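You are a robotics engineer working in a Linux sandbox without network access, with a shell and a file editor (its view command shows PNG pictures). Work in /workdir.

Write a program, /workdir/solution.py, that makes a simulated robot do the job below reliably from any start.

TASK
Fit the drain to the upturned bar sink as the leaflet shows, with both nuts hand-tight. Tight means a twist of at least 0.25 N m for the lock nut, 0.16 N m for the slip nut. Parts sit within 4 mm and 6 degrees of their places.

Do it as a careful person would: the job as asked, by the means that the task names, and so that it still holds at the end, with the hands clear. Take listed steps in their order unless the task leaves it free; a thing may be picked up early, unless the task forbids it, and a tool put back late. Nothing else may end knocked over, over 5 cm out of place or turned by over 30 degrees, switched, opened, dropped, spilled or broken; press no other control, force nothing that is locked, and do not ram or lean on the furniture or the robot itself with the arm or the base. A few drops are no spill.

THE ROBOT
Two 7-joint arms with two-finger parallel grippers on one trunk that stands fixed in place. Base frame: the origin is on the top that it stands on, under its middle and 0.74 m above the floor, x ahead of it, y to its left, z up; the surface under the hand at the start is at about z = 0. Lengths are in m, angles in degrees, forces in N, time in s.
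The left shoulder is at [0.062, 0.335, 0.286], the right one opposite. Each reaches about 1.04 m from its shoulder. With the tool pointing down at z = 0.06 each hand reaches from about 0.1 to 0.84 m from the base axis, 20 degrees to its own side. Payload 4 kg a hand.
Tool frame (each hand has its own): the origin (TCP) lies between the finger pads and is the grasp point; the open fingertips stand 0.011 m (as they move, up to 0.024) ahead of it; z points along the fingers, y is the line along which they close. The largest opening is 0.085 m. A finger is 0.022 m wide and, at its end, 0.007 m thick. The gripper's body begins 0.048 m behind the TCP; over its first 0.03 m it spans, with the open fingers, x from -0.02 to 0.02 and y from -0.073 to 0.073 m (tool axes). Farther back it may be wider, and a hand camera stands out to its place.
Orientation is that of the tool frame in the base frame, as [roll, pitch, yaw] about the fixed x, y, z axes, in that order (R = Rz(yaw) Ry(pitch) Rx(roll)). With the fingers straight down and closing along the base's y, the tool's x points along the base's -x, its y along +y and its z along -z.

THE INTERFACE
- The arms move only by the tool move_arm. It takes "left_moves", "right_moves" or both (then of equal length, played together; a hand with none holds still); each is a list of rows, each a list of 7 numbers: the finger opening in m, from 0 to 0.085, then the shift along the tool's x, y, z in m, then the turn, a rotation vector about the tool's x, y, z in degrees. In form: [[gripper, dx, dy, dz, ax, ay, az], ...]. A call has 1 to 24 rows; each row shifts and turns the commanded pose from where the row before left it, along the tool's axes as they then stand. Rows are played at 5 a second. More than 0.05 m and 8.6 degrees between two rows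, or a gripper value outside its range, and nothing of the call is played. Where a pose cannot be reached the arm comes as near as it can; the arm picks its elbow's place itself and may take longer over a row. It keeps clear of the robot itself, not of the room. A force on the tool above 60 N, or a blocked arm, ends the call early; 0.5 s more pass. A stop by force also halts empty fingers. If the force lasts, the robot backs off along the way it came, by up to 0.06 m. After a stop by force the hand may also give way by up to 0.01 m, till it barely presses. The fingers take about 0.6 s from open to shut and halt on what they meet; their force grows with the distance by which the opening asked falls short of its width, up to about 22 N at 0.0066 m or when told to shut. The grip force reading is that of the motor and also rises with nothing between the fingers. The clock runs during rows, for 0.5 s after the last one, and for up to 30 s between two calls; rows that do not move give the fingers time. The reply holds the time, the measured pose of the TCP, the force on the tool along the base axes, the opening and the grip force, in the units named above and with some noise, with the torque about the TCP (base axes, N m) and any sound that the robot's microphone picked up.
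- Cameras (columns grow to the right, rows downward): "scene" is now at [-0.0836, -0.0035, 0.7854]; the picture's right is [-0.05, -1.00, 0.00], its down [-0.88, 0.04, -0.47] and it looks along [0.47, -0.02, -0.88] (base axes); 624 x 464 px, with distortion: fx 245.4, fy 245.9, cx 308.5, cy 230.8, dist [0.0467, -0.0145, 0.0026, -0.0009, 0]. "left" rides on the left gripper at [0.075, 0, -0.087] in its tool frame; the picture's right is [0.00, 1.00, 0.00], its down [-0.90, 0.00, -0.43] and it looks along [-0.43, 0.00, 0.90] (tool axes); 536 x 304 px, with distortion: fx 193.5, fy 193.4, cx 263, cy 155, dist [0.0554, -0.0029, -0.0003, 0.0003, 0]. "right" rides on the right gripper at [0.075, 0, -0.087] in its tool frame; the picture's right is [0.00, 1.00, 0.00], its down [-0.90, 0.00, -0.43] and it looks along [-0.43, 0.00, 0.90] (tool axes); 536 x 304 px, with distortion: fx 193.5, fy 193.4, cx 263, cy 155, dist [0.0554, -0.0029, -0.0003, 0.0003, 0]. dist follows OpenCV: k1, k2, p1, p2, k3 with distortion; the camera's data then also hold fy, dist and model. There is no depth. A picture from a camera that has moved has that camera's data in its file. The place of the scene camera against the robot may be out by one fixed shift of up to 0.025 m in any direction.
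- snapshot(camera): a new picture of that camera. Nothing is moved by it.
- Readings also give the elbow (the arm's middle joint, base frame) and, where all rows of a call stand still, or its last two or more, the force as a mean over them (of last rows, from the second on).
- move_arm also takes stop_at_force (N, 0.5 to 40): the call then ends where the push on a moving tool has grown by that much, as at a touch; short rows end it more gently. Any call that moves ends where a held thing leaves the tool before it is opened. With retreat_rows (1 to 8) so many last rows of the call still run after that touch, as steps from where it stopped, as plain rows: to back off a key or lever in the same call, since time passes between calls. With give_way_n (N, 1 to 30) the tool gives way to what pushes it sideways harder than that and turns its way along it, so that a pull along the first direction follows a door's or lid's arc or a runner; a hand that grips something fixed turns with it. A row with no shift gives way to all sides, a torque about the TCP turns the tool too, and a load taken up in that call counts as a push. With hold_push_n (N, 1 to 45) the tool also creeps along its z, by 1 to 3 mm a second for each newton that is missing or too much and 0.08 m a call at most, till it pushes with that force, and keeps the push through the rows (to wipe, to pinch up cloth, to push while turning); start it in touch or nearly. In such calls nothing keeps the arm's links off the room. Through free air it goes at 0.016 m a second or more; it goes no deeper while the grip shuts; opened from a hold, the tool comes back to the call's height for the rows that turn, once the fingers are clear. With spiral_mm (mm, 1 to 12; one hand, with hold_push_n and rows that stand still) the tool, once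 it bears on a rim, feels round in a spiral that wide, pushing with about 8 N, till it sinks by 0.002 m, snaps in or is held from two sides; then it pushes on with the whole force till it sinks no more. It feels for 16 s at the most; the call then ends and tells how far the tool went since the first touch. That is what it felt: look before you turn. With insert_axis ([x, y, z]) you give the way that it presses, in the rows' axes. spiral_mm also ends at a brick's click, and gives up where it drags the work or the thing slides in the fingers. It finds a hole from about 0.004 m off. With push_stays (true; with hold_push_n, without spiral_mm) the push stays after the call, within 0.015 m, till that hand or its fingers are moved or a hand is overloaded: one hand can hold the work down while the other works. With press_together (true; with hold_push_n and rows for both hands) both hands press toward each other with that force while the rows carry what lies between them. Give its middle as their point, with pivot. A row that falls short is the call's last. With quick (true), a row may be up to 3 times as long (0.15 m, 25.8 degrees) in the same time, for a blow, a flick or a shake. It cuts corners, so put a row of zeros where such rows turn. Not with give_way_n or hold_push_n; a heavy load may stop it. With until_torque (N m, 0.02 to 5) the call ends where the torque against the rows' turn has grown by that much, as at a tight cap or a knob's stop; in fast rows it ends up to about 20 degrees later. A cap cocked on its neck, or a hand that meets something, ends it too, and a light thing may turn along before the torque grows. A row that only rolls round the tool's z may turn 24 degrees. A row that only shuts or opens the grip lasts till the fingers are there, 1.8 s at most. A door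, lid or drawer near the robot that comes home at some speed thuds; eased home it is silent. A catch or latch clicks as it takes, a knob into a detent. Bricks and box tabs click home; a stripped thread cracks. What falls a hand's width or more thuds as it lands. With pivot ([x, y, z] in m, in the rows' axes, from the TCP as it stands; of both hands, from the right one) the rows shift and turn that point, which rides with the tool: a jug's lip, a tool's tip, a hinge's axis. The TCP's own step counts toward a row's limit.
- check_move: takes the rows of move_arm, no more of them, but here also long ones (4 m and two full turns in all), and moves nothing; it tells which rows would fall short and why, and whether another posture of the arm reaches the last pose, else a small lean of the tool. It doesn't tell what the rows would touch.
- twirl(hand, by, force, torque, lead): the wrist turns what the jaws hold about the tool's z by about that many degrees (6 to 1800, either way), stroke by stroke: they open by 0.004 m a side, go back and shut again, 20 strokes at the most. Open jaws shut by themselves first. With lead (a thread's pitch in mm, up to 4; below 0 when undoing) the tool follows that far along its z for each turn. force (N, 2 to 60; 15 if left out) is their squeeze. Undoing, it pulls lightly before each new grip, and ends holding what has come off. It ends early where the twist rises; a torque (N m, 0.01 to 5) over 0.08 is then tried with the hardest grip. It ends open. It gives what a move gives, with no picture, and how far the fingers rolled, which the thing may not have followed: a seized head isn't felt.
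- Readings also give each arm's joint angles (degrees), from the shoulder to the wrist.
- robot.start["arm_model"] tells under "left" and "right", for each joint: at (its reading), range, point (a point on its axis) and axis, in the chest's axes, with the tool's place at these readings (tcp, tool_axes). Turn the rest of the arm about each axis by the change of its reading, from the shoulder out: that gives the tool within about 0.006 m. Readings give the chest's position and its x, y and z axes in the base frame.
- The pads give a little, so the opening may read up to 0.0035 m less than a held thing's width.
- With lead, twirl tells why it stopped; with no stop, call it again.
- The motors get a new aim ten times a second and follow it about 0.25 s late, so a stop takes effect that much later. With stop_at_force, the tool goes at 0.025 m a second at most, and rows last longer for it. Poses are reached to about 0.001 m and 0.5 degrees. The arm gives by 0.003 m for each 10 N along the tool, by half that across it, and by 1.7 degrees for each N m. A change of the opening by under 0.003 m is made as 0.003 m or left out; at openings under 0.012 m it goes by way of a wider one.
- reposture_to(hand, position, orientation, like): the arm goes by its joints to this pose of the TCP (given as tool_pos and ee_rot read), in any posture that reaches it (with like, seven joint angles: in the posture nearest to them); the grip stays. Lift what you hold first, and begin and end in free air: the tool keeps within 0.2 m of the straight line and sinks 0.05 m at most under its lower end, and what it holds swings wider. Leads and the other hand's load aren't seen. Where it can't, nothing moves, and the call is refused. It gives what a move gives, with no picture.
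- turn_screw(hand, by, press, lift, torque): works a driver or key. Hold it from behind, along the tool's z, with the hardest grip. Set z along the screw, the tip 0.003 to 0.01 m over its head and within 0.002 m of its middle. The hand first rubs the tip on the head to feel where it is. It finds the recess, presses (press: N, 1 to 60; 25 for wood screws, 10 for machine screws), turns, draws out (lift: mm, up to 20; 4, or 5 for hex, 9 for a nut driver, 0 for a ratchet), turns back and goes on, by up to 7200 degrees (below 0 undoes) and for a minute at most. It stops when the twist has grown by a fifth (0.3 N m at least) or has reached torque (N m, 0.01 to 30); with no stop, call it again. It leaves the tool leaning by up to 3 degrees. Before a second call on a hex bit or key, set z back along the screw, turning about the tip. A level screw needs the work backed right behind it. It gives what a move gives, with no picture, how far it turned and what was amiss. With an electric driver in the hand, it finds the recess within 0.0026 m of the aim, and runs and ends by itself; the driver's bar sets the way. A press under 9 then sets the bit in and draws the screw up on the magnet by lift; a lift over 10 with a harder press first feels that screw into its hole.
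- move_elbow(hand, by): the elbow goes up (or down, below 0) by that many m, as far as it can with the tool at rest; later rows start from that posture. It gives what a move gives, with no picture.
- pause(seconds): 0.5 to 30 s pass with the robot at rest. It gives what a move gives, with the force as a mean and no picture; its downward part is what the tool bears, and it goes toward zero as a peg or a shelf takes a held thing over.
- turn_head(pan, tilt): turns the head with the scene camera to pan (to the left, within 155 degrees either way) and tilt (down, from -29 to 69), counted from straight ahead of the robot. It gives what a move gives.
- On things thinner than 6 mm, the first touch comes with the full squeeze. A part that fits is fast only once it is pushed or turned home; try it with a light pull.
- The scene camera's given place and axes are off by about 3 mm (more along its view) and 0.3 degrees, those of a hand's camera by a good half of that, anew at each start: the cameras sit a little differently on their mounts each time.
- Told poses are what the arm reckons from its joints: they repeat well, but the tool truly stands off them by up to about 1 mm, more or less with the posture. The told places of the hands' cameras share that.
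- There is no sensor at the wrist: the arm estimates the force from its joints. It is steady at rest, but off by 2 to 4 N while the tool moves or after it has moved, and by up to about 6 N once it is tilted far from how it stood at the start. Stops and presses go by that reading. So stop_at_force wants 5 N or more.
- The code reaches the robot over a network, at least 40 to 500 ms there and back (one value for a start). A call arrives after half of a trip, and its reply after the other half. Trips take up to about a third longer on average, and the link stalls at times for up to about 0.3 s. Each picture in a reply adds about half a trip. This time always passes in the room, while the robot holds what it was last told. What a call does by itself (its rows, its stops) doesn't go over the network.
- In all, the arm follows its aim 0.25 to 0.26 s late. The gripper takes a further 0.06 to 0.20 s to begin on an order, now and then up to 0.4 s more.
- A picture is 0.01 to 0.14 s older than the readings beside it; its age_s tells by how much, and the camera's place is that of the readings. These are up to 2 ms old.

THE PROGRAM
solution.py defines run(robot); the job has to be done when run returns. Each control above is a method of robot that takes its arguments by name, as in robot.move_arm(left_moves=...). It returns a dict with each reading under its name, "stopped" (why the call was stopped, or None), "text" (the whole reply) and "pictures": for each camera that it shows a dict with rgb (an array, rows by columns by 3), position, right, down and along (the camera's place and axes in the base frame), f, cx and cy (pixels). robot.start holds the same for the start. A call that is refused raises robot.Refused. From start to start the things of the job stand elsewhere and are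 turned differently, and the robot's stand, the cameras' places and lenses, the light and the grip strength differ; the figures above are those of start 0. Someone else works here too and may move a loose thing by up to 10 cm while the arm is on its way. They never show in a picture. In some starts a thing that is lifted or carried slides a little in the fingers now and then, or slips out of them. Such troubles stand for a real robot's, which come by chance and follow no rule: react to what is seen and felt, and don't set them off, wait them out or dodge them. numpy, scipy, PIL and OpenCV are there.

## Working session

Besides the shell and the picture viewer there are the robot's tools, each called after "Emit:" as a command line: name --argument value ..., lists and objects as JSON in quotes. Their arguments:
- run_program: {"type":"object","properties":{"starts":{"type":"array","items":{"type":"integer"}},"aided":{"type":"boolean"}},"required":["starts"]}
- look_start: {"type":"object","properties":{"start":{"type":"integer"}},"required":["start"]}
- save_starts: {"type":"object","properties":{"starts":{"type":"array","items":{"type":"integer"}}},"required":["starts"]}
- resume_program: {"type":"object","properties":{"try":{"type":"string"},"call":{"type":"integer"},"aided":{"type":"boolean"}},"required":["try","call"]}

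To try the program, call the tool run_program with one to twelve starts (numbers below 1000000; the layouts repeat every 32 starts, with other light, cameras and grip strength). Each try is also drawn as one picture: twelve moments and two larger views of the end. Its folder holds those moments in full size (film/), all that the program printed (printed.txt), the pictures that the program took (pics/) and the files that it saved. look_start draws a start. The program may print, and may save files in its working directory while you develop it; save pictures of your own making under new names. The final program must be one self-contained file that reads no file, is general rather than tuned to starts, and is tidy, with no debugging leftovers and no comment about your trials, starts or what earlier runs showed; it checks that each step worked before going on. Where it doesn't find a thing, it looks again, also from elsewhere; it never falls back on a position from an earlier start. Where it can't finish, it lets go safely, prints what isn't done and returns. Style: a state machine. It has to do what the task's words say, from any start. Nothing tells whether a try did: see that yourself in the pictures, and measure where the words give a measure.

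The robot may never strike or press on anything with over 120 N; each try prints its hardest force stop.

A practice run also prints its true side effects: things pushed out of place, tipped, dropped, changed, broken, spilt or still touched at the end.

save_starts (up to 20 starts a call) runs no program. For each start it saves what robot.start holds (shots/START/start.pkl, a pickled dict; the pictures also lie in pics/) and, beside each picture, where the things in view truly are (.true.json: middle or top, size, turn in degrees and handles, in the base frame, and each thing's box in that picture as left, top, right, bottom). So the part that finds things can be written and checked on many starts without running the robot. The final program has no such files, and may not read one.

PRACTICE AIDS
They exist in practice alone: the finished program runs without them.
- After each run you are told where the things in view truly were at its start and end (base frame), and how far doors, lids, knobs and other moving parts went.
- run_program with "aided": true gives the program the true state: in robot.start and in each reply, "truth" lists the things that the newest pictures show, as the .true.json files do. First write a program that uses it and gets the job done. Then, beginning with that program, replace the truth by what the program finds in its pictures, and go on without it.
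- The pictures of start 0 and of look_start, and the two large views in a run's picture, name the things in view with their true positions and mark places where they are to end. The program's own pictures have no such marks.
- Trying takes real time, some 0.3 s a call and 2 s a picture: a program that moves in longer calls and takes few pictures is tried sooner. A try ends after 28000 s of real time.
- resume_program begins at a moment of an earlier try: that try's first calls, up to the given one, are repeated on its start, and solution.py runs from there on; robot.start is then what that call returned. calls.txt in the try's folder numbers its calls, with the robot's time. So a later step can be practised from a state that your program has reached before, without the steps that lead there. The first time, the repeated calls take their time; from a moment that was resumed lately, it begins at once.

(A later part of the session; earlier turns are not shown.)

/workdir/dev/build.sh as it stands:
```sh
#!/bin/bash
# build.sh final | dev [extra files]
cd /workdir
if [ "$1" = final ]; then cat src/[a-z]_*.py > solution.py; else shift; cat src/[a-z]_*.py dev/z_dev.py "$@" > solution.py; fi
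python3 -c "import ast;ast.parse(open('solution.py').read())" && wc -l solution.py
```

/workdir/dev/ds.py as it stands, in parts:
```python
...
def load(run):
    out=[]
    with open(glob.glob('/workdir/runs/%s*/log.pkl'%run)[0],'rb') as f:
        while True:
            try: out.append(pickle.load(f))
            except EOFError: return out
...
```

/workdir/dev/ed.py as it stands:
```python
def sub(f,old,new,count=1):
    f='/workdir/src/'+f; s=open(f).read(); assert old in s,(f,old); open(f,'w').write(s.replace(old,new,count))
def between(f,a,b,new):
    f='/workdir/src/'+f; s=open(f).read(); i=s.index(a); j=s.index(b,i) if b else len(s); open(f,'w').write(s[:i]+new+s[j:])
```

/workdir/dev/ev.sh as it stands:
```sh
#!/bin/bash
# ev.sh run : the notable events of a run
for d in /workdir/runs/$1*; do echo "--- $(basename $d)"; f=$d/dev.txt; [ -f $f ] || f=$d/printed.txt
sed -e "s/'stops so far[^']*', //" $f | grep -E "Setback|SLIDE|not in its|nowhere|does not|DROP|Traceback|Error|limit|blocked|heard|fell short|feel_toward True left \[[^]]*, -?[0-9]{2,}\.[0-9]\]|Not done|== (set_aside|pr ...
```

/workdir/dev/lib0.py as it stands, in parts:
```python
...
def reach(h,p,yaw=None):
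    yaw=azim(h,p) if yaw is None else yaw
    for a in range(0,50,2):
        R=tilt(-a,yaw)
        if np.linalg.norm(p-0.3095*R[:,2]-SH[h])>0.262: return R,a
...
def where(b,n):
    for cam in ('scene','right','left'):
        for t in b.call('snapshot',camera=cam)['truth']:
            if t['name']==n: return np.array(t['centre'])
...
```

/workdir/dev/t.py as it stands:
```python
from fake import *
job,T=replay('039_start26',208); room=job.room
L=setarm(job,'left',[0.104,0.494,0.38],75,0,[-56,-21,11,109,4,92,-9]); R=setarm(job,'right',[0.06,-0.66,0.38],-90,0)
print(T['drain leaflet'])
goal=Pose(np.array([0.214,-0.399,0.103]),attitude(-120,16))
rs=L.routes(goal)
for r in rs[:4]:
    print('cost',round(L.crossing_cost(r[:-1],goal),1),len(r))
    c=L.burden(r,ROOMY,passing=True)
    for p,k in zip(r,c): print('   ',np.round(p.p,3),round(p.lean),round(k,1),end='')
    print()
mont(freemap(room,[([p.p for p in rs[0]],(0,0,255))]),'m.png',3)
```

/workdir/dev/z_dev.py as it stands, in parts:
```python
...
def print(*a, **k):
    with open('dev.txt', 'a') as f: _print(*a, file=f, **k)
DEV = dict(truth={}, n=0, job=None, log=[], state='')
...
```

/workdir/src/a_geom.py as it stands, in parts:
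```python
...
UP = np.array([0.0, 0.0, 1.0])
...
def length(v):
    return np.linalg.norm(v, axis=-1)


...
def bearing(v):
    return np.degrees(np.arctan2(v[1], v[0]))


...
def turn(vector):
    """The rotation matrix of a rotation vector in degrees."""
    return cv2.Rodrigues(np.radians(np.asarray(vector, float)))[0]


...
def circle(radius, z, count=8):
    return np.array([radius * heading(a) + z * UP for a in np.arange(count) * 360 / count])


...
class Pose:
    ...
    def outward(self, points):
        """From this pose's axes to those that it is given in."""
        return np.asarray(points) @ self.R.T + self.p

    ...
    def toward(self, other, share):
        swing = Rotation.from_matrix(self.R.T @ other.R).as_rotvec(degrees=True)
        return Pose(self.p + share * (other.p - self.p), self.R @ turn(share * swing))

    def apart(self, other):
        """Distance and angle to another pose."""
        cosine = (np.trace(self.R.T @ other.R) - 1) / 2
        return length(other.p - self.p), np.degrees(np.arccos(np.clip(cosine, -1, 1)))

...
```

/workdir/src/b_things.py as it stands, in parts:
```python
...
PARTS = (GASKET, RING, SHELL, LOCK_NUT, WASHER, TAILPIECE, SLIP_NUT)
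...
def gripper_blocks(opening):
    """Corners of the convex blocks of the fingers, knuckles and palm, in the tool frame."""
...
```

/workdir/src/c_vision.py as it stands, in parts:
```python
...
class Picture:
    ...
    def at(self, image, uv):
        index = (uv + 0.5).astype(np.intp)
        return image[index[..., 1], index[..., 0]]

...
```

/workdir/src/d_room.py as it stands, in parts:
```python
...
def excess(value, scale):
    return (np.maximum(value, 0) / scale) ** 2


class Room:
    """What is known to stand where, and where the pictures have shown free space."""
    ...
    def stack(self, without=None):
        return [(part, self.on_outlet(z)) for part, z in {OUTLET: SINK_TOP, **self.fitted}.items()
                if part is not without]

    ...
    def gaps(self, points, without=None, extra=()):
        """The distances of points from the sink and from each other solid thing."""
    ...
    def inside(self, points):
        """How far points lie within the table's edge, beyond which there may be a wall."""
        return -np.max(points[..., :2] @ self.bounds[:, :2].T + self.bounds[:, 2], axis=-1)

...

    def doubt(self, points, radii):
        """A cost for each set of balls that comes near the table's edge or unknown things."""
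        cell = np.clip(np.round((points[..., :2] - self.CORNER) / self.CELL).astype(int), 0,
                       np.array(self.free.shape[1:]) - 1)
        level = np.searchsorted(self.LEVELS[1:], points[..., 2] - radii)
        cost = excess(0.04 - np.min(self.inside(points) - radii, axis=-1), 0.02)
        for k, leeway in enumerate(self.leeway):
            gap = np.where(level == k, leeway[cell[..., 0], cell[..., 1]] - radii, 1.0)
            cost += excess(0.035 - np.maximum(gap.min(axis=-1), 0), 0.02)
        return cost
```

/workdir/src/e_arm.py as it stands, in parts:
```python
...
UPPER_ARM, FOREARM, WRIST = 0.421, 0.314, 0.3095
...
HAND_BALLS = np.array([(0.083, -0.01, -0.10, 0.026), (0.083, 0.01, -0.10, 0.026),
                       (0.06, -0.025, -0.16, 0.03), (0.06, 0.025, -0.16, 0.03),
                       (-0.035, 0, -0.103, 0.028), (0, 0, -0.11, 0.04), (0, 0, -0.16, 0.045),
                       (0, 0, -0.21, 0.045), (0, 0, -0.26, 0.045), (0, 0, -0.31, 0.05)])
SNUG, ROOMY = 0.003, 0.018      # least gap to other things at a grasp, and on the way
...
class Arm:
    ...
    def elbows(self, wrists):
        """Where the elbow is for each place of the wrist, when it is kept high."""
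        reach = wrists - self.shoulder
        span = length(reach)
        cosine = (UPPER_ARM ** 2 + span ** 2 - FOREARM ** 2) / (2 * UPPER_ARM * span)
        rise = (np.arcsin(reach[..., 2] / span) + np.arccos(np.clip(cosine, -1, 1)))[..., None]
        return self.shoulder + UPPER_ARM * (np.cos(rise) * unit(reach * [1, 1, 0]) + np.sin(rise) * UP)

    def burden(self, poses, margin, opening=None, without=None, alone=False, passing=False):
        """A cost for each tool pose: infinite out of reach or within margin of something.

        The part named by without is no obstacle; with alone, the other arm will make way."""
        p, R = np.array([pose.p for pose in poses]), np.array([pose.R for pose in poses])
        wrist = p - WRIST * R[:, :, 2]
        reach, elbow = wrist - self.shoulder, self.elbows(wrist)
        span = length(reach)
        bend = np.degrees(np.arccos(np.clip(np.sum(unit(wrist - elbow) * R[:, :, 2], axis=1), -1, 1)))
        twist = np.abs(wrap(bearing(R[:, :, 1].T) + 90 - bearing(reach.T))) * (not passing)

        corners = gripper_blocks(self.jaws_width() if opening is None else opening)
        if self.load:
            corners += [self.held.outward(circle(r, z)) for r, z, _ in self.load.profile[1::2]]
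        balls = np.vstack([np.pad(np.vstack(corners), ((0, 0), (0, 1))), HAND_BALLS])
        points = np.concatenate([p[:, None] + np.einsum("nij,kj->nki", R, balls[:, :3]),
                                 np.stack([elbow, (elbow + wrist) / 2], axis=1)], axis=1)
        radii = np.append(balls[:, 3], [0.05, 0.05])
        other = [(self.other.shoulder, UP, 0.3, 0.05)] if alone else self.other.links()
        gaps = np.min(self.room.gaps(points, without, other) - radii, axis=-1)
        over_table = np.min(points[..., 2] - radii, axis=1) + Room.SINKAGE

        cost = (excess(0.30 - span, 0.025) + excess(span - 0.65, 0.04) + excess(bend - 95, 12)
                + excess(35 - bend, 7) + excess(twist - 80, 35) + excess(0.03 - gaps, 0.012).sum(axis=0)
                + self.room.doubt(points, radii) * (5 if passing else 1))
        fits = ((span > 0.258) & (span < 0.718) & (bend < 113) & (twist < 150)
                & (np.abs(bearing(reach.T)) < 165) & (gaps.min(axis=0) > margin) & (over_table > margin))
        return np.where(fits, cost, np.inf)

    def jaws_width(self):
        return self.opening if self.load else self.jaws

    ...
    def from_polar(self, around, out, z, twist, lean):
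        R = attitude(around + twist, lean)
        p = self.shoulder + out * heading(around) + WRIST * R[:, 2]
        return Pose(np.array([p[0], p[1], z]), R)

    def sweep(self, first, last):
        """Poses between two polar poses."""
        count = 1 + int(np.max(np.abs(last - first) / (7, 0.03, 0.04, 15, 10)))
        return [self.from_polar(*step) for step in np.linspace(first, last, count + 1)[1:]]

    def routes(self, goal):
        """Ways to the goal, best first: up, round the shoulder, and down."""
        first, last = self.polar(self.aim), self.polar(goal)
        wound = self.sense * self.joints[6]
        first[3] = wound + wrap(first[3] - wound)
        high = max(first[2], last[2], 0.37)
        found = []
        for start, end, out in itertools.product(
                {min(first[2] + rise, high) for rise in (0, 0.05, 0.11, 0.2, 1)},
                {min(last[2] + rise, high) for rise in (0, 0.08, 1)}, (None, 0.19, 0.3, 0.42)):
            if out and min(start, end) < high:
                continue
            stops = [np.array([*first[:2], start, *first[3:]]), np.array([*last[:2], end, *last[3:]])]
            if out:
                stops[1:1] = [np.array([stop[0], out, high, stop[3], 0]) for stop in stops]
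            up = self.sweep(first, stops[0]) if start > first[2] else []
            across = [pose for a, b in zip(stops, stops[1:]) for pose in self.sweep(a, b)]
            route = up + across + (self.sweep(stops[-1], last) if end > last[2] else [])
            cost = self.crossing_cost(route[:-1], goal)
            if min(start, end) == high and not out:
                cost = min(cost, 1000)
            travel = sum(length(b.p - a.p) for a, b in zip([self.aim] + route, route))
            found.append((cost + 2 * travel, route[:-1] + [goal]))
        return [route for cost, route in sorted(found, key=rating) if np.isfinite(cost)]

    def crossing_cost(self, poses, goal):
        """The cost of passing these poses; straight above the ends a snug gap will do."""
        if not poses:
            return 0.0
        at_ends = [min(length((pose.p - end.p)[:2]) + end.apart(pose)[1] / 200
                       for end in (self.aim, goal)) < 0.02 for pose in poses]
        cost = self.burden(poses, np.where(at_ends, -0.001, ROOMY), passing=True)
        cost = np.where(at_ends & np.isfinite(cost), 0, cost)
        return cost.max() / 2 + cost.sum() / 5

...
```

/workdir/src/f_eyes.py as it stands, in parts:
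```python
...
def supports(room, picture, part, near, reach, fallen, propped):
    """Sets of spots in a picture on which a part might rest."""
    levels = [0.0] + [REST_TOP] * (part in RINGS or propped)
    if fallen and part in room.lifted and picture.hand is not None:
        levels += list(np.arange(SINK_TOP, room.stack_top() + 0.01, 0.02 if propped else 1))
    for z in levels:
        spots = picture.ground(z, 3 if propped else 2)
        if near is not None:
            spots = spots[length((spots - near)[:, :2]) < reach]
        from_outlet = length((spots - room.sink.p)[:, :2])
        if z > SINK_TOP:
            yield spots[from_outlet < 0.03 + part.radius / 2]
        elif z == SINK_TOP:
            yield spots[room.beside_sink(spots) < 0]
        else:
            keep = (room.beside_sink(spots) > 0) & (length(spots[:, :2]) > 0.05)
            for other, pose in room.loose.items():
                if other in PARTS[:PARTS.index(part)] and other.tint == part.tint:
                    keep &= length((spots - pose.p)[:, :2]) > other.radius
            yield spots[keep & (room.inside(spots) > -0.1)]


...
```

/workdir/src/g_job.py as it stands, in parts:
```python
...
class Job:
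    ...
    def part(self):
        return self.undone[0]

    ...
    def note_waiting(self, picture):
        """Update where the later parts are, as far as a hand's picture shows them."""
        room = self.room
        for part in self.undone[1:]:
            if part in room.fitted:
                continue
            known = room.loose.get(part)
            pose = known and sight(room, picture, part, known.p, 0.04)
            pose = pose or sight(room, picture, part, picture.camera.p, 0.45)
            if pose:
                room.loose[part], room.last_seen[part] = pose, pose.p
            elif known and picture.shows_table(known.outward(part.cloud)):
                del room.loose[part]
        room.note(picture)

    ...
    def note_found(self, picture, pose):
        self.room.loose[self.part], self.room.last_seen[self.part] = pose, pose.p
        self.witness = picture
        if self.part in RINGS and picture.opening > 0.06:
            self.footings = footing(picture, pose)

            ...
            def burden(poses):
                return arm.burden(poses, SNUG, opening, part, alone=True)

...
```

View /workdir/dev/m.png

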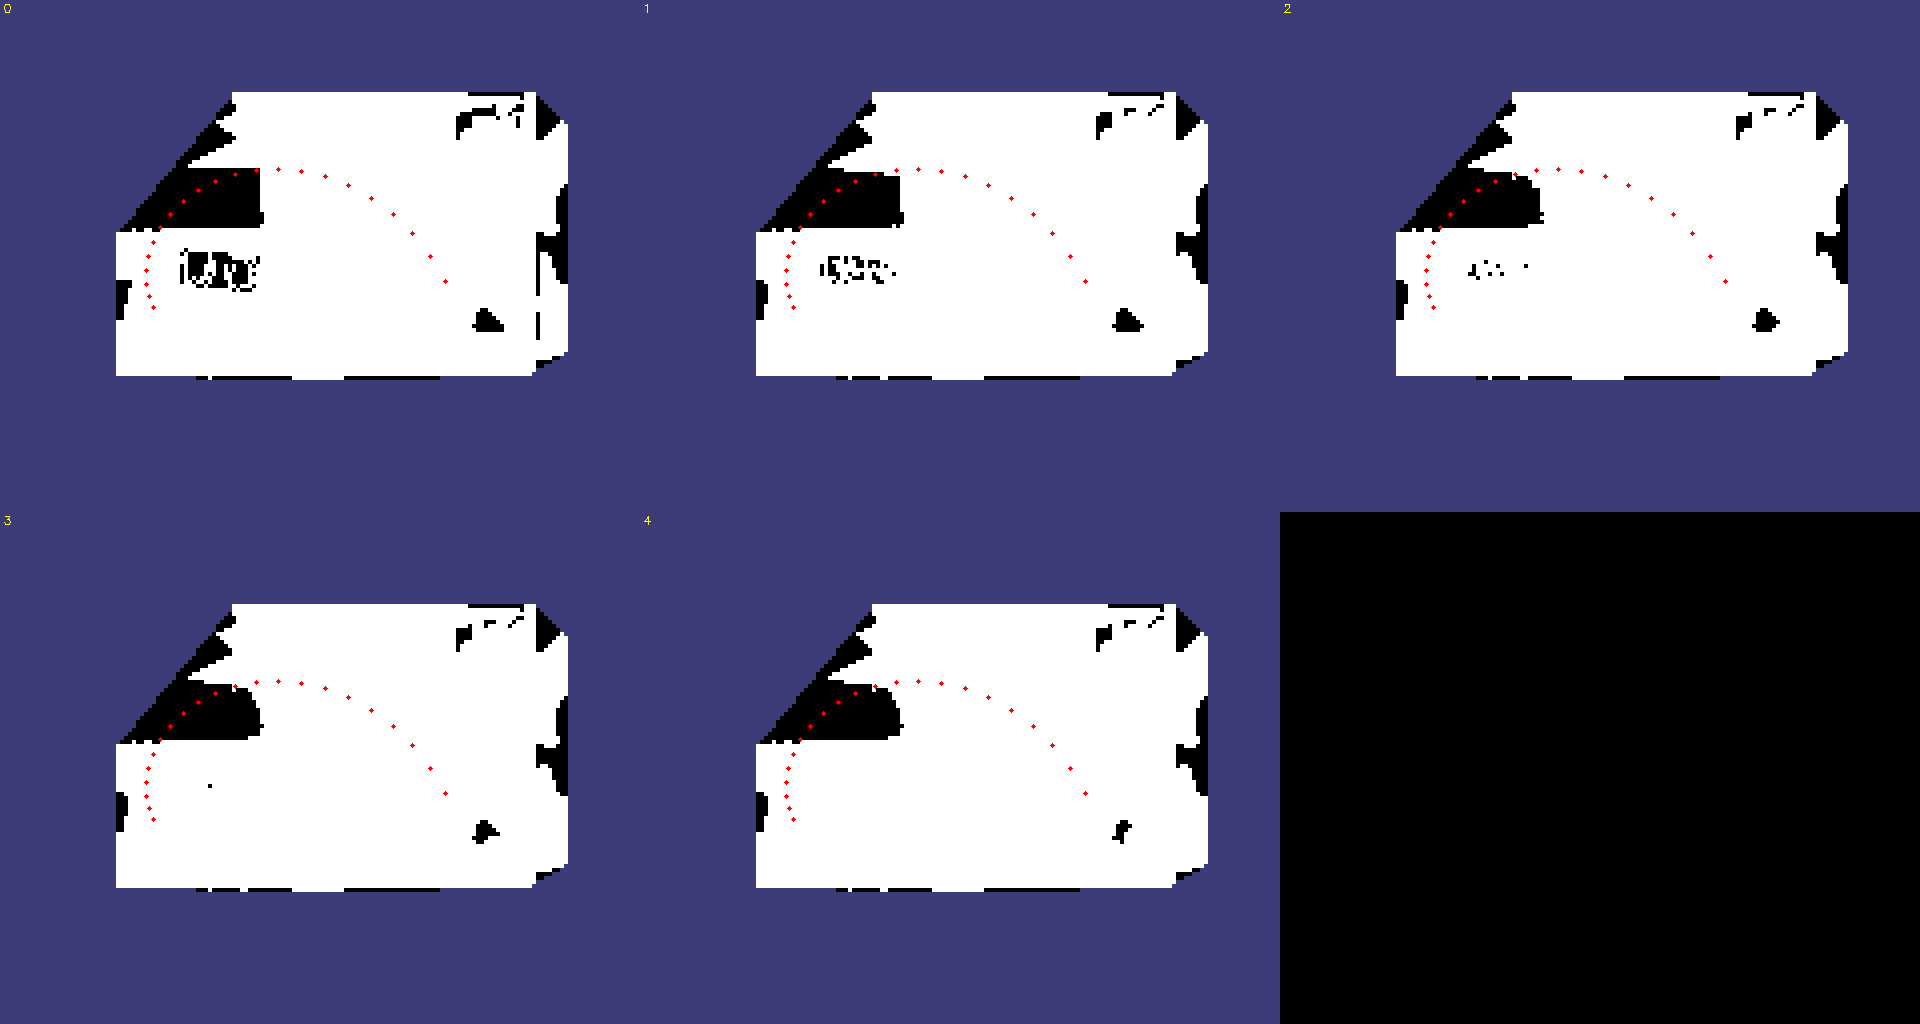

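```bash
cd /workdir/dev; python3 - <<'E'
from ed import *
sub('e_arm.py','''        The part named by without is no obstacle; with alone, the other arm will make way."""''',
'''        The part named by without is no obstacle; with alone, the other arm will make way.
        Poses that are only passed through must also keep out of all that is not known to be free."""''')
sub('e_arm.py','''bearing(reach.T))) * (not passing)''','''bearing(reach.T))) * np.logical_not(passing)''')
sub('e_arm.py','''        over_table = np.min(points[..., 2] - radii, axis=1) + Room.SINKAGE
''','''        over_table = np.min(points[..., 2] - radii, axis=1) + Room.SINKAGE
        to_edge, to_unknown = np.min(self.room.inside(points) - radii, axis=1), self.room.unknown(points, radii)
        doubt = excess(0.04 - to_edge, 0.02) + excess(0.035 - to_unknown, 0.02).sum(axis=0)
''')
sub('e_arm.py','''                + self.room.doubt(points, radii) * (5 if passing else 1))''','''                + doubt * np.where(passing, 5, 1))''')
sub('e_arm.py','''& (gaps.min(axis=0) > margin) & (over_table > margin))''','''& (gaps.min(axis=0) > margin) & (over_table > margin)
                & (to_unknown.min(axis=0) > np.where(passing, 0.01, -1)))''')
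sub('e_arm.py','''    def sweep(self, first, last):
        """Poses between two polar poses."""
        count = 1 + int(np.max(np.abs(last - first) / (7, 0.03, 0.04, 15, 10)))
        return [self.from_polar(*step) for step in np.linspace(first, last, count + 1)[1:]]
''','''    def sweep(self, first, last, lowest=np.inf):
        """Poses between two polar poses. Those out of reach sink, but not below lowest."""
        count = 1 + int(np.max(np.abs(last - first) / (7, 0.03, 0.04, 15, 10)))
        steps = np.linspace(first, last, count + 1)[1:]
        _, out, z, _, lean = steps.T
        ceiling = (self.shoulder[2] + np.sqrt(np.maximum(0.7 ** 2 - out ** 2, 0))
                   - WRIST * np.cos(np.radians(lean)))
        steps[:, 2] = np.minimum(z, np.maximum(ceiling, lowest))
        return [self.from_polar(*step) for step in steps]
''')
sub('e_arm.py','''            up = self.sweep(first, stops[0]) if start > first[2] else []
            across = [pose for a, b in zip(stops, stops[1:]) for pose in self.sweep(a, b)]
            route = up + across + (self.sweep(stops[-1], last) if end > last[2] else [])
            cost = self.crossing_cost(route[:-1], goal)
            if min(start, end) == high and not out:
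''','''            up = self.sweep(first, stops[0], first[2]) if start > first[2] else []
            across = [pose for a, b in zip(stops, stops[1:])
                      for pose in self.sweep(a, b, min(first[2], last[2]))]
            route = up + across + (self.sweep(stops[-1], last, last[2]) if end > last[2] else [])
            cost = self.crossing_cost(route[:-1], goal)
            if min(pose.p[2] for pose in across) > high - 0.001 and not out:       # the last resort
''')
sub('e_arm.py',"def sweep(self, first, last, lowest=np.inf)","def sweep(self, first, last, lowest)")
sub('e_arm.py','''        at_ends = [min(length((pose.p - end.p)[:2]) + end.apart(pose)[1] / 200
                       for end in (self.aim, goal)) < 0.02 for pose in poses]
        cost = self.burden(poses, np.where(at_ends, -0.001, ROOMY), passing=True)''','''        at_ends = np.array([min(length((pose.p - end.p)[:2]) + end.apart(pose)[1] / 200
                                for end in (self.aim, goal)) < 0.02 for pose in poses])
        cost = self.burden(poses, np.where(at_ends, -0.001, ROOMY), passing=~at_ends)''')
s=open('/workdir/src/d_room.py').read()
i=s.index('    def doubt(self')
s=s[:i]+'''    def unknown(self, points, radii):
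        """On each level, how near each set of balls comes to what is not known to be free."""
        cell = np.clip(np.round((points[..., :2] - self.CORNER) / self.CELL).astype(int), 0,
                       np.array(self.free.shape[1:]) - 1)
        level = np.searchsorted(self.LEVELS[1:], points[..., 2] - radii)
        return np.array([np.where(level == k, leeway[cell[..., 0], cell[..., 1]] - radii, 1.0).min(axis=-1)
                         for k, leeway in enumerate(self.leeway)]).clip(min=0)


'''
open('/workdir/src/d_room.py','w').write(s)
sub('f_eyes.py','''                if other in PARTS[:PARTS.index(part)] and other.tint == part.tint:''','''                if other in PARTS[:PARTS.index(part)]:''')
sub('g_job.py','''        self.room.loose[self.part], self.room.last_seen[self.part] = pose, pose.p
        self.witness = picture
''','''        room = self.room
        room.loose = {part: at for part, at in room.loose.items() if length(at.p - pose.p) > 0.025}
        room.loose[self.part], room.last_seen[self.part] = pose, pose.p
        self.witness = picture
''')
E
python3 t.py | cut -c1-1200; grep -n "doubt" ../src/*
```

```text
{'name': 'drain leaflet', 'centre': [0.471, 0.384, 0.133], 'size': [0.42, 0.193, 0.265], 'yaw': -89.0, 'tilt': 0, 'foot_top_z': [0.0, 0.265]}
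cost 39.5 29
    [0.133 0.513 0.38 ] 1 13.4    [0.168 0.527 0.38 ] 1 21.0    [0.206 0.535 0.38 ] 2 21.6    [0.248 0.536 0.38 ] 3 14.4    [0.292 0.529 0.38 ] 4 6.5    [0.337 0.515 0.38 ] 4 15.9    [0.382 0.492 0.38 ] 5 20.3    [0.424 0.46  0.38 ] 6 16.2    [0.463 0.421 0.38 ] 7 6.2    [0.498 0.374 0.38 ] 7 0.3    [0.527 0.32  0.38 ] 8 0.0    [0.548 0.259 0.38 ] 9 0.0    [0.561 0.194 0.38 ] 9 0.0    [0.565 0.124 0.38 ] 10 0.0    [0.558 0.051 0.38 ] 11 0.0    [ 0.541 -0.022  0.38 ] 12 0.3    [ 0.513 -0.096  0.38 ] 12 1.1    [ 0.474 -0.167  0.36 ] 13 1.6    [ 0.424 -0.235  0.322] 14 1.6    [ 0.364 -0.297  0.276] 15 1.6    [ 0.293 -0.352  0.219] 15 1.6    [ 0.214 -0.399  0.137] 16 1.6    [ 0.214 -0.399  0.137] 16 1.6    [ 0.214 -0.399  0.137] 16 1.6    [ 0.214 -0.399  0.137] 16 1.6    [ 0.214 -0.399  0.137] 16 1.6    [ 0.214 -0.399  0.137] 16 1.6    [ 0.214 -0.399  0.137] 16 1.6    [ 0.214 -0.399  0.103] 16 1.2
cost 133.9 47
    [0.109 0.514 0.38 ] 0 17.4    [0.13  0.506 0.38 ] 0 9.4    [0.151 0.497 0.38 ] 0 2.2    [0.17  0.485 0.38 ] 0 1.7    [0.187 0.471 0.38 ] 0 6.6    [0.203 0.455 0.38 ] 0 13.8    [0.217 0.438 0.38 ] 0 22.2    [0.228 0.419 0.38 ] 0 30.9    [0.237 0.398 0.38 ] 0 38.8    [0.244 0.377 0.38 ] 0 45.2    [0.248 0.355 0.38 ] 0 49.5    [0.25  0.333 0.38 ] 0 51.2    [0.249 0.31  0.38 ] 0 51.2    [0.245 0.288 0.38 ] 0 48.7    [0.239 0.267 0.38 ] 0 43.7    [0.231 0.246 0.38 ] 0 36.7    [0.22  0.227 0.38 ] 0 28.4    [0.206 0.209 0.38 ] 0 19.6    [0.191 0.193 0.38 ] 0 11.4    [0.174 0.178 0.38 ] 0 4.8    [0.156 0.166 0.38 ] 0 0.8    [0.136 0.156 0.38 ] 0 0.0    [0.115 0.148 0.38 ] 0 0.0    [0.12  0.116 0.38 ] 1 0.0    [0.126 0.084 0.38 ] 2 0.0    [0.132 0.051 0.38 ] 3 0.0    [0.138 0.019 0.38 ] 4 0.0    [ 0.144 -0.013  0.38 ] 5 0.0    [ 0.15  -0.045  0.38 ] 6 0.0    [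 0.155 -0.078  0.38 ] 7 0.0    [ 0.161 -0.11   0.38 ] 8 0.0    [ 0.167 -0.142  0.38 ] 8 0.0    [ 0.173 -0.174  0.38 ] 9 0.0    [ 0.179 -0.206  0.38 ] 10 0.0    [ 0.185 -0.238  0.38 ] 11 0.6    [ 0.19  -0.271  0.38 ] 12 2.1    [ 0.196 -0.303  0.35 ] 13 1.9    [ 0.202 -0.335  0.299] 14 1.6    [ 0.208 -0.367  0.234] 15 1.6    [ 0.214 
cost 354.3 47
    [0.111 0.519 0.38 ] 0 23.0    [0.117 0.544 0.38 ] 0 57.9    [0.124 0.569 0.38 ] 0 108.6    [0.131 0.595 0.38 ] 0 175.1    [0.138 0.62  0.38 ] 0 257.4    [0.171 0.609 0.38 ] 0 209.9    [0.203 0.594 0.38 ] 0 150.9    [0.233 0.575 0.38 ] 0 89.8    [0.261 0.553 0.38 ] 0 38.5    [0.285 0.528 0.38 ] 0 7.8    [0.307 0.5   0.38 ] 0 1.9    [0.325 0.47  0.38 ] 0 0.0    [0.34  0.438 0.38 ] 0 0.0    [0.351 0.404 0.38 ] 0 0.0    [0.357 0.37  0.38 ] 0 0.0    [0.36  0.334 0.38 ] 0 0.0    [0.358 0.299 0.38 ] 0 0.0    [0.353 0.264 0.38 ] 0 0.0    [0.343 0.23  0.38 ] 0 0.0    [0.329 0.198 0.38 ] 0 0.0    [0.312 0.167 0.38 ] 0 0.0    [0.291 0.139 0.38 ] 0 0.0    [0.267 0.113 0.38 ] 0 0.0    [0.24 0.09 0.38] 0 0.0    [0.211 0.071 0.38 ] 0 0.0    [0.179 0.055 0.38 ] 0 0.0    [0.146 0.043 0.38 ] 0 0.0    [0.151 0.009 0.38 ] 1 0.0    [ 0.157 -0.025  0.38 ] 2 0.0    [ 0.162 -0.059  0.38 ] 4 0.0    [ 0.167 -0.094  0.38 ] 5 0.0    [ 0.172 -0.128  0.38 ] 6 0.0    [ 0.177 -0.162  0.38 ] 7 0.0    [ 0.183 -0.196  0.38 ] 9 0.0    [ 0.188 -0.229  0.38 ] 10 0.2    [ 0.193 -0.263  0.38 ] 11 1.7    [ 0.198 -0.297  0.352] 12 1.8    [ 0.203 -0.331  0.3  ] 14 1.6    [ 0.209 -0.365  0.235] 15 1.6    [ 0.214 -0.399  
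cost 1589.0 47
    [0.111 0.521 0.38 ] 0 24.9    [0.118 0.548 0.38 ] 0 63.8    [0.126 0.575 0.38 ] 0 120.8    [0.133 0.601 0.38 ] 0 195.8    [0.14  0.628 0.38 ] 0 288.8    [0.147 0.655 0.38 ] 0 399.9    [0.154 0.682 0.38 ] 0 529.0    [0.162 0.709 0.38 ] 0 676.1    [0.169 0.736 0.38 ] 0 841.2    [0.216 0.72  0.38 ] 0 726.2    [0.26  0.699 0.38 ] 0 579.7    [0.302 0.673 0.38 ] 0 417.5    [0.341 0.642 0.38 ] 0 277.1    [0.376 0.607 0.38 ] 0 252.4    [0.406 0.568 0.38 ] 0 203.7    [0.432 0.526 0.38 ] 0 139.8    [0.452 0.481 0.38 ] 0 73.6    [0.467 0.434 0.38 ] 0 24.5    [0.476 0.385 0.38 ] 0 0.6    [0.48  0.336 0.38 ] 0 0.0    [0.478 0.287 0.38 ] 0 0.0    [0.47  0.238 0.38 ] 0 0.0    [0.456 0.191 0.38 ] 0 0.0    [0.437 0.145 0.38 ] 0 0.0    [0.413 0.102 0.38 ] 0 0.0    [0.384 0.062 0.38 ] 0 0.0    [0.35  0.026 0.38 ] 0 0.0    [ 0.312 -0.006  0.38 ] 0 0.0    [ 0.271 -0.033  0.38 ] 0 0.0    [ 0.227 -0.055  0.38 ] 0 0.0    [ 0.181 -0.072  0.38 ] 0 0.0    [ 0.184 -0.109  0.38 ] 2 0.0    [ 0.188 -0.145  0.38 ] 4 0.0    [ 0.192 -0.181  0.38 ] 5 0.0    [ 0.195 -0.218  0.38 ] 7 0.3    [ 0.199 -0.254  0.38 ] 9 1.3    [ 0.203 -0.29   0.349] 11 1.6    [ 0.206 -0.327  0.298] 12 1.6    [ 0.21  -0.363  0.234] 14 1
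../src/e_arm.py:122:        doubt = excess(0.04 - to_edge, 0.02) + excess(0.035 - to_unknown, 0.02).sum(axis=0)
../src/e_arm.py:126:                + doubt * np.where(passing, 5, 1))
```

```bash
cd /workdir/dev; python3 - <<'E'
from ed import *
sub('e_arm.py','''        count = 1 + int(np.max(np.abs(last - first) / (7, 0.03, 0.04, 15, 10)))''','''        swing = min(7, 3 / max(first[1], last[1]))
        count = 1 + int(np.max(np.abs(last - first) / (swing, 0.03, 0.04, 15, 10)))''')
E
cat >> z_dev.py <<'E'
ALL = {}
def true_gaps(arm, pose):
    corners = gripper_blocks(arm.jaws_width())
    if arm.load: corners += [arm.held.outward(circle(r, z)) for r, z, _ in arm.load.profile[1::2]]
    balls = np.vstack([np.pad(np.vstack(corners), ((0, 0), (0, 1))), HAND_BALLS])
    w = pose.outward(-WRIST * UP); e = arm.elbows(w)
    P = np.vstack([pose.outward(balls[:, :3]), np.linspace(e, w, 5)]); r = np.append(balls[:, 3], [0.045] * 5)
    out = {}
    for name, t in ALL.items():
        q = (P - t['centre']) @ turn(t['yaw'] * UP); h = np.array(t['size']) / 2
        if name == 'drain leaflet':
            d = np.stack([np.abs(q[:, 0]) - h[0], (np.abs(q[:, 1]) - h[1] * (1 - P[:, 2] / 0.265)) * 0.94, P[:, 2] - 0.265], 1)
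        elif name == 'sink clip carton' or (name in ('tailpiece', 'lock shell') and DEV['job'].undone and name != DEV['job'].part.name and name not in [p.name for p in DEV['job'].room.fitted] and t['centre'][2] < 0.06):
            d = np.abs(q) - h
        else: continue
        out[name] = np.min(length(np.maximum(d, 0)) - r)
    return out
_follow = Arm.follow
def follow(self, poses, *a, **k):
    ALL.update(DEV['truth']); worst = {}
    for a0, b0 in zip([self.aim] + poses, poses):
        for s in (0.5, 1):
            for name, g in true_gaps(self, a0.toward(b0, s)).items():
                if g < worst.get(name, (0.02 if name[0] in 'ds' else 0.006,))[0]: worst[name] = (round(g, 3), np.round(b0.p, 3).tolist())
    if worst: print('   ## NEAR', DEV['n'], self.name, DEV['state'], worst)
    return _follow(self, poses, *a, **k)
Arm.follow = follow
E
sed -i 's/DROP|/DROP|NEAR|/; s/Setback|SLIDE|/Setback|/' ev.sh; cd ..; dev/build.sh dev; awk 'length>110{print FILENAME": "FNR": "length}' src/*
```

```text
2000 solution.py
src/e_arm.py: 121: 112
```

Emit:
run_program --starts '[22,26,27,28,29,30,31]' --aided true

```text
start 22: the program ran to its end; ended at 905 s after 485 calls; force stops 0; side effects: none; picture: runs/040_start22/film.png
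truly, at the start (base frame, m): rubber gasket middle [0.245, 0.391, 0.02], turned -78.0 degrees; friction ring middle [0.273, 0.258, 0.019], turned -78.0 degrees; lock shell middle [0.304, -0.265, 0.021], turned -21.0 degrees; tailpiece washer middle [0.206, -0.396, 0.006], turned -20.0 degrees; flanged tailpiece middle [0.217, -0.505, 0.038], turned -86.0 degrees; lock nut middle [0.52, -0.31, 0.005], turned -15.0 degrees; slip nut middle [0.113, -0.176, 0.008], turned 115.0 degrees; bar sink middle [0.36, -0.03, 0.097], turned -90.0 degrees
truly, at the end (base frame, m): rubber gasket middle [0.36, -0.028, 0.129], turned -87.0 degrees; friction ring middle [0.359, -0.029, 0.131], turned -72.0 degrees; lock shell middle [0.359, -0.028, 0.153], turned -24.0 degrees; flanged tailpiece middle [0.36, -0.029, 0.233], turned -92.0 degrees; lock nut middle [0.359, -0.028, 0.178], turned 7.0 degrees; slip nut middle [0.359, -0.028, 0.193], turned 116.0 degrees; drain leaflet middle [0.499, 0.383, 0.133], turned -96.0 degrees; seal rest middle [0.259, 0.324, 0.009], turned -78.0 degrees
Setback: the slip nut slipped out of the jaws.
Setback: the slip nut slipped out of the jaws.
The drain is fitted and both nuts are tight.

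start 26: the program ran to its end; ended at 733 s after 391 calls; force stops 0; side effects: none; picture: runs/040_start26/film.png
truly, at the start (base frame, m): rubber gasket middle [0.255, 0.373, 0.02], turned -98.0 degrees; friction ring middle [0.236, 0.238, 0.019], turned -98.0 degrees; lock shell middle [0.319, -0.303, 0.021], turned -64.0 degrees; tailpiece washer middle [0.203, -0.415, 0.006], turned -81.0 degrees; flanged tailpiece middle [0.125, -0.24, 0.038], turned 65.0 degrees; lock nut middle [0.555, -0.257, 0.005], turned 168.0 degrees; slip nut middle [0.393, -0.482, 0.008], turned -133.0 degrees; bar sink middle [0.36, -0.03, 0.097], turned -90.0 degrees; sink clip carton middle [0.68, -0.51, 0.04], turned -97.0 degrees
truly, at the end (base frame, m): rubber gasket middle [0.359, -0.031, 0.129], turned -124.0 degrees; friction ring middle [0.359, -0.029, 0.131], turned -105.0 degrees; lock shell middle [0.36, -0.03, 0.153], turned -60.0 degrees; tailpiece washer middle [0.203, -0.415, 0.006], turned -81.0 degrees; flanged tailpiece middle [0.125, -0.24, 0.038], turned 65.0 degrees; lock nut middle [0.452, -0.088, 0.132], turned -51.0 degrees; slip nut middle [0.393, -0.482, 0.008], turned -133.0 degrees; drain leaflet middle [0.509, 0.382, 0.133], turned -85.0 degrees; seal rest middle [0.246, 0.306, 0.009], turned -98.0 degrees
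Setback: the lock nut slipped out of the jaws.
Setback: the lock nut slipped out of the jaws.
The lock nut is not in its place.
The lock nut is nowhere to be seen.
Not done: the lock nut is not fitted.
Not done: the tailpiece washer is not fitted.
Not done: the tailpiece is not fitted.
Not done: the slip nut is not fitted.

start 27: the program ran to its end; ended at 1018 s after 484 calls; force stops 0; side effects: none; picture: runs/040_start27/film.png
truly, at the start (base frame, m): rubber gasket middle [0.325, 0.319, 0.02], turned -89.0 degrees; friction ring middle [0.328, 0.183, 0.019], turned -89.0 degrees; lock shell middle [0.215, -0.381, 0.021], turned -175.0 degrees; tailpiece washer middle [0.284, -0.513, 0.006], turned -71.0 degrees; flanged tailpiece middle [0.45, -0.368, 0.038], turned -24.0 degrees; lock nut middle [0.567, -0.207, 0.005], turned 127.0 degrees; slip nut middle [0.497, -0.569, 0.008], turned -46.0 degrees; bar sink middle [0.36, -0.08, 0.097], turned -90.0 degrees; sink clip carton middle [0.68, -0.56, 0.04], turned -97.0 degrees; drain leaflet middle [0.558, 0.305, 0.133], turned -94.0 degrees
truly, at the end (base frame, m): rubber gasket middle [0.358, -0.077, 0.129], turned -71.0 degrees; friction ring middle [0.358, -0.076, 0.131], turned -91.0 degrees; lock shell middle [0.359, -0.077, 0.153], turned -175.0 degrees; tailpiece washer middle [0.359, -0.078, 0.196], turned -73.0 degrees; flanged tailpiece middle [0.358, -0.078, 0.233], turned -25.0 degrees; lock nut middle [0.359, -0.077, 0.178], turned 125.0 degrees; slip nut middle [0.359, -0.077, 0.193], turned -41.0 degrees; drain leaflet middle [0.558, 0.305, 0.133], turned -94.0 degrees; seal rest middle [0.327, 0.251, 0.009], turned -89.0 degrees
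Setback: the rubber gasket slipped out of the jaws.
The drain is fitted and both nuts are tight.

start 28: the program ran to its end; ended at 835 s after 417 calls; force stops 0; side effects: none; picture: runs/040_start28/film.png
truly, at the start (base frame, m): rubber gasket middle [0.332, 0.371, 0.02], turned -112.0 degrees; friction ring middle [0.281, 0.244, 0.019], turned -112.0 degrees; lock shell middle [0.233, -0.372, 0.021], turned -74.0 degrees; tailpiece washer middle [0.449, -0.248, 0.006], turned -120.0 degrees; flanged tailpiece middle [0.473, -0.337, 0.038], turned 36.0 degrees; lock nut middle [0.298, -0.521, 0.005], turned 21.0 degrees; slip nut middle [0.41, -0.465, 0.008], turned 84.0 degrees; bar sink middle [0.36, -0.03, 0.097], turned -90.0 degrees; sink clip carton middle [0.68, -0.51, 0.04], turned -97.0 degrees
truly, at the end (base frame, m): rubber gasket middle [0.359, -0.03, 0.128], turned -135.0 degrees; friction ring middle [0.359, -0.031, 0.131], turned -109.0 degrees; lock shell middle [0.359, -0.03, 0.153], turned -74.0 degrees; tailpiece washer middle [0.449, -0.248, 0.006], turned -120.0 degrees; flanged tailpiece middle [0.473, -0.337, 0.038], turned 36.0 degrees; lock nut middle [0.359, -0.03, 0.187], turned 34.0 degrees; slip nut middle [0.41, -0.465, 0.008], turned 84.0 degrees; drain leaflet middle [0.533, 0.369, 0.133], turned -91.0 degrees; seal rest middle [0.306, 0.308, 0.009], turned -112.0 degrees
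The lock nut is not in its place.
The lock nut is nowhere to be seen.
Not done: the lock nut is not fitted.
Not done: the tailpiece washer is not fitted.
Not done: the tailpiece is not fitted.
Not done: the slip nut is not fitted.

start 29: the program ran to its end; ended at 893 s after 502 calls; force stops 1, the hardest at 60 N; side effects: none; picture: runs/040_start29/film.png
truly, at the start (base frame, m): rubber gasket middle [0.313, 0.391, 0.02], turned -119.0 degrees; friction ring middle [0.247, 0.273, 0.019], turned -119.0 degrees; lock shell middle [0.229, -0.286, 0.021], turned -101.0 degrees; tailpiece washer middle [0.43, -0.45, 0.006], turned -74.0 degrees; flanged tailpiece middle [0.401, -0.311, 0.038], turned -8.0 degrees; lock nut middle [0.519, -0.282, 0.005], turned -59.0 degrees; slip nut middle [0.287, -0.42, 0.008], turned 66.0 degrees; bar sink middle [0.36, -0.03, 0.097], turned -90.0 degrees
truly, at the end (base frame, m): rubber gasket middle [0.36, -0.029, 0.129], turned -125.0 degrees; friction ring middle [0.36, -0.03, 0.131], turned -119.0 degrees; lock shell middle [0.36, -0.03, 0.153], turned -102.0 degrees; tailpiece washer middle [0.456, -0.433, 0.006], turned 30.0 degrees; flanged tailpiece middle [0.401, -0.31, 0.038], turned -8.0 degrees; lock nut middle [0.36, -0.03, 0.178], turned -48.0 degrees; slip nut middle [0.287, -0.42, 0.008], turned 66.0 degrees; seal rest middle [0.28, 0.332, 0.009], turned -119.0 degrees; drain leaflet middle [0.629, 0.364, 0.133], turned -82.0 degrees
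Setback: the jaws did not close on the tailpiece washer.
Setback: the jaws did not close on the tailpiece washer.
Setback: the jaws did not close on the tailpiece washer.
Setback: the jaws did not close on the tailpiece washer.
Setback: the jaws did not close on the tailpiece washer.
Setback: the jaws did not close on the tailpiece washer.
Setback: the jaws did not close on the tailpiece washer.
Setback: the fingers met something on the way to the tailpiece washer.
Setback: the jaws did not close on the tailpiece washer.
Setback: the jaws did not close on the tailpiece washer.
Setback: the jaws did not close on the tailpiece washer.
Not done: the tailpiece washer is not fitted.
Not done: the tailpiece is not fitted.
Not done: the slip nut is not fitted.

start 30: the program ran to its end; ended at 753 s after 430 calls; force stops 0; side effects: none; picture: runs/040_start30/film.png
truly, at the start (base frame, m): rubber gasket middle [0.28, 0.389, 0.02], turned -79.0 degrees; friction ring middle [0.306, 0.256, 0.019], turned -79.0 degrees; lock shell middle [0.203, -0.359, 0.021], turned -162.0 degrees; tailpiece washer middle [0.331, -0.373, 0.006], turned -176.0 degrees; flanged tailpiece middle [0.445, -0.296, 0.038], turned -26.0 degrees; lock nut middle [0.312, -0.526, 0.005], turned 36.0 degrees; slip nut middle [0.536, -0.41, 0.008], turned 15.0 degrees; bar sink middle [0.36, -0.03, 0.097], turned -90.0 degrees
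truly, at the end (base frame, m): rubber gasket middle [0.36, -0.031, 0.129], turned -71.0 degrees; friction ring middle [0.361, -0.032, 0.131], turned -76.0 degrees; lock shell middle [0.362, -0.031, 0.153], turned -166.0 degrees; flanged tailpiece middle [0.361, -0.031, 0.233], turned 0.0 degrees; lock nut middle [0.362, -0.031, 0.178], turned 14.0 degrees; slip nut middle [0.362, -0.031, 0.193], turned 4.0 degrees; seal rest middle [0.293, 0.322, 0.009], turned -79.0 degrees; drain leaflet middle [0.566, 0.364, 0.133], turned -96.0 degrees
The drain is fitted and both nuts are tight.

start 31: the program ran to its end; ended at 806 s after 469 calls; force stops 0; side effects: none; picture: runs/040_start31/film.png
truly, at the start (base frame, m): rubber gasket middle [0.652, 0.43, 0.02], turned -118.0 degrees; friction ring middle [0.589, 0.309, 0.019], turned -118.0 degrees; lock shell middle [0.082, 0.118, 0.021], turned -141.0 degrees; tailpiece washer middle [0.228, -0.004, 0.006], turned 153.0 degrees; flanged tailpiece middle [0.154, -0.227, 0.038], turned 142.0 degrees; lock nut middle [0.355, -0.147, 0.005], turned -172.0 degrees; slip nut middle [0.256, -0.22, 0.008], turned -36.0 degrees; bar sink middle [0.375, 0.149, 0.097], turned -135.0 degrees
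truly, at the end (base frame, m): rubber gasket middle [0.375, 0.149, 0.129], turned -135.0 degrees; friction ring middle [0.375, 0.149, 0.131], turned -132.0 degrees; lock shell middle [0.374, 0.15, 0.153], turned -142.0 degrees; flanged tailpiece middle [0.375, 0.15, 0.233], turned 141.0 degrees; lock nut middle [0.374, 0.15, 0.178], turned 138.0 degrees; slip nut middle [0.374, 0.15, 0.193], turned -34.0 degrees
Setback: the lock shell slipped out of the jaws.
Setback: the lock nut slipped out of the jaws.
The drain is fitted and both nuts are tight.
```

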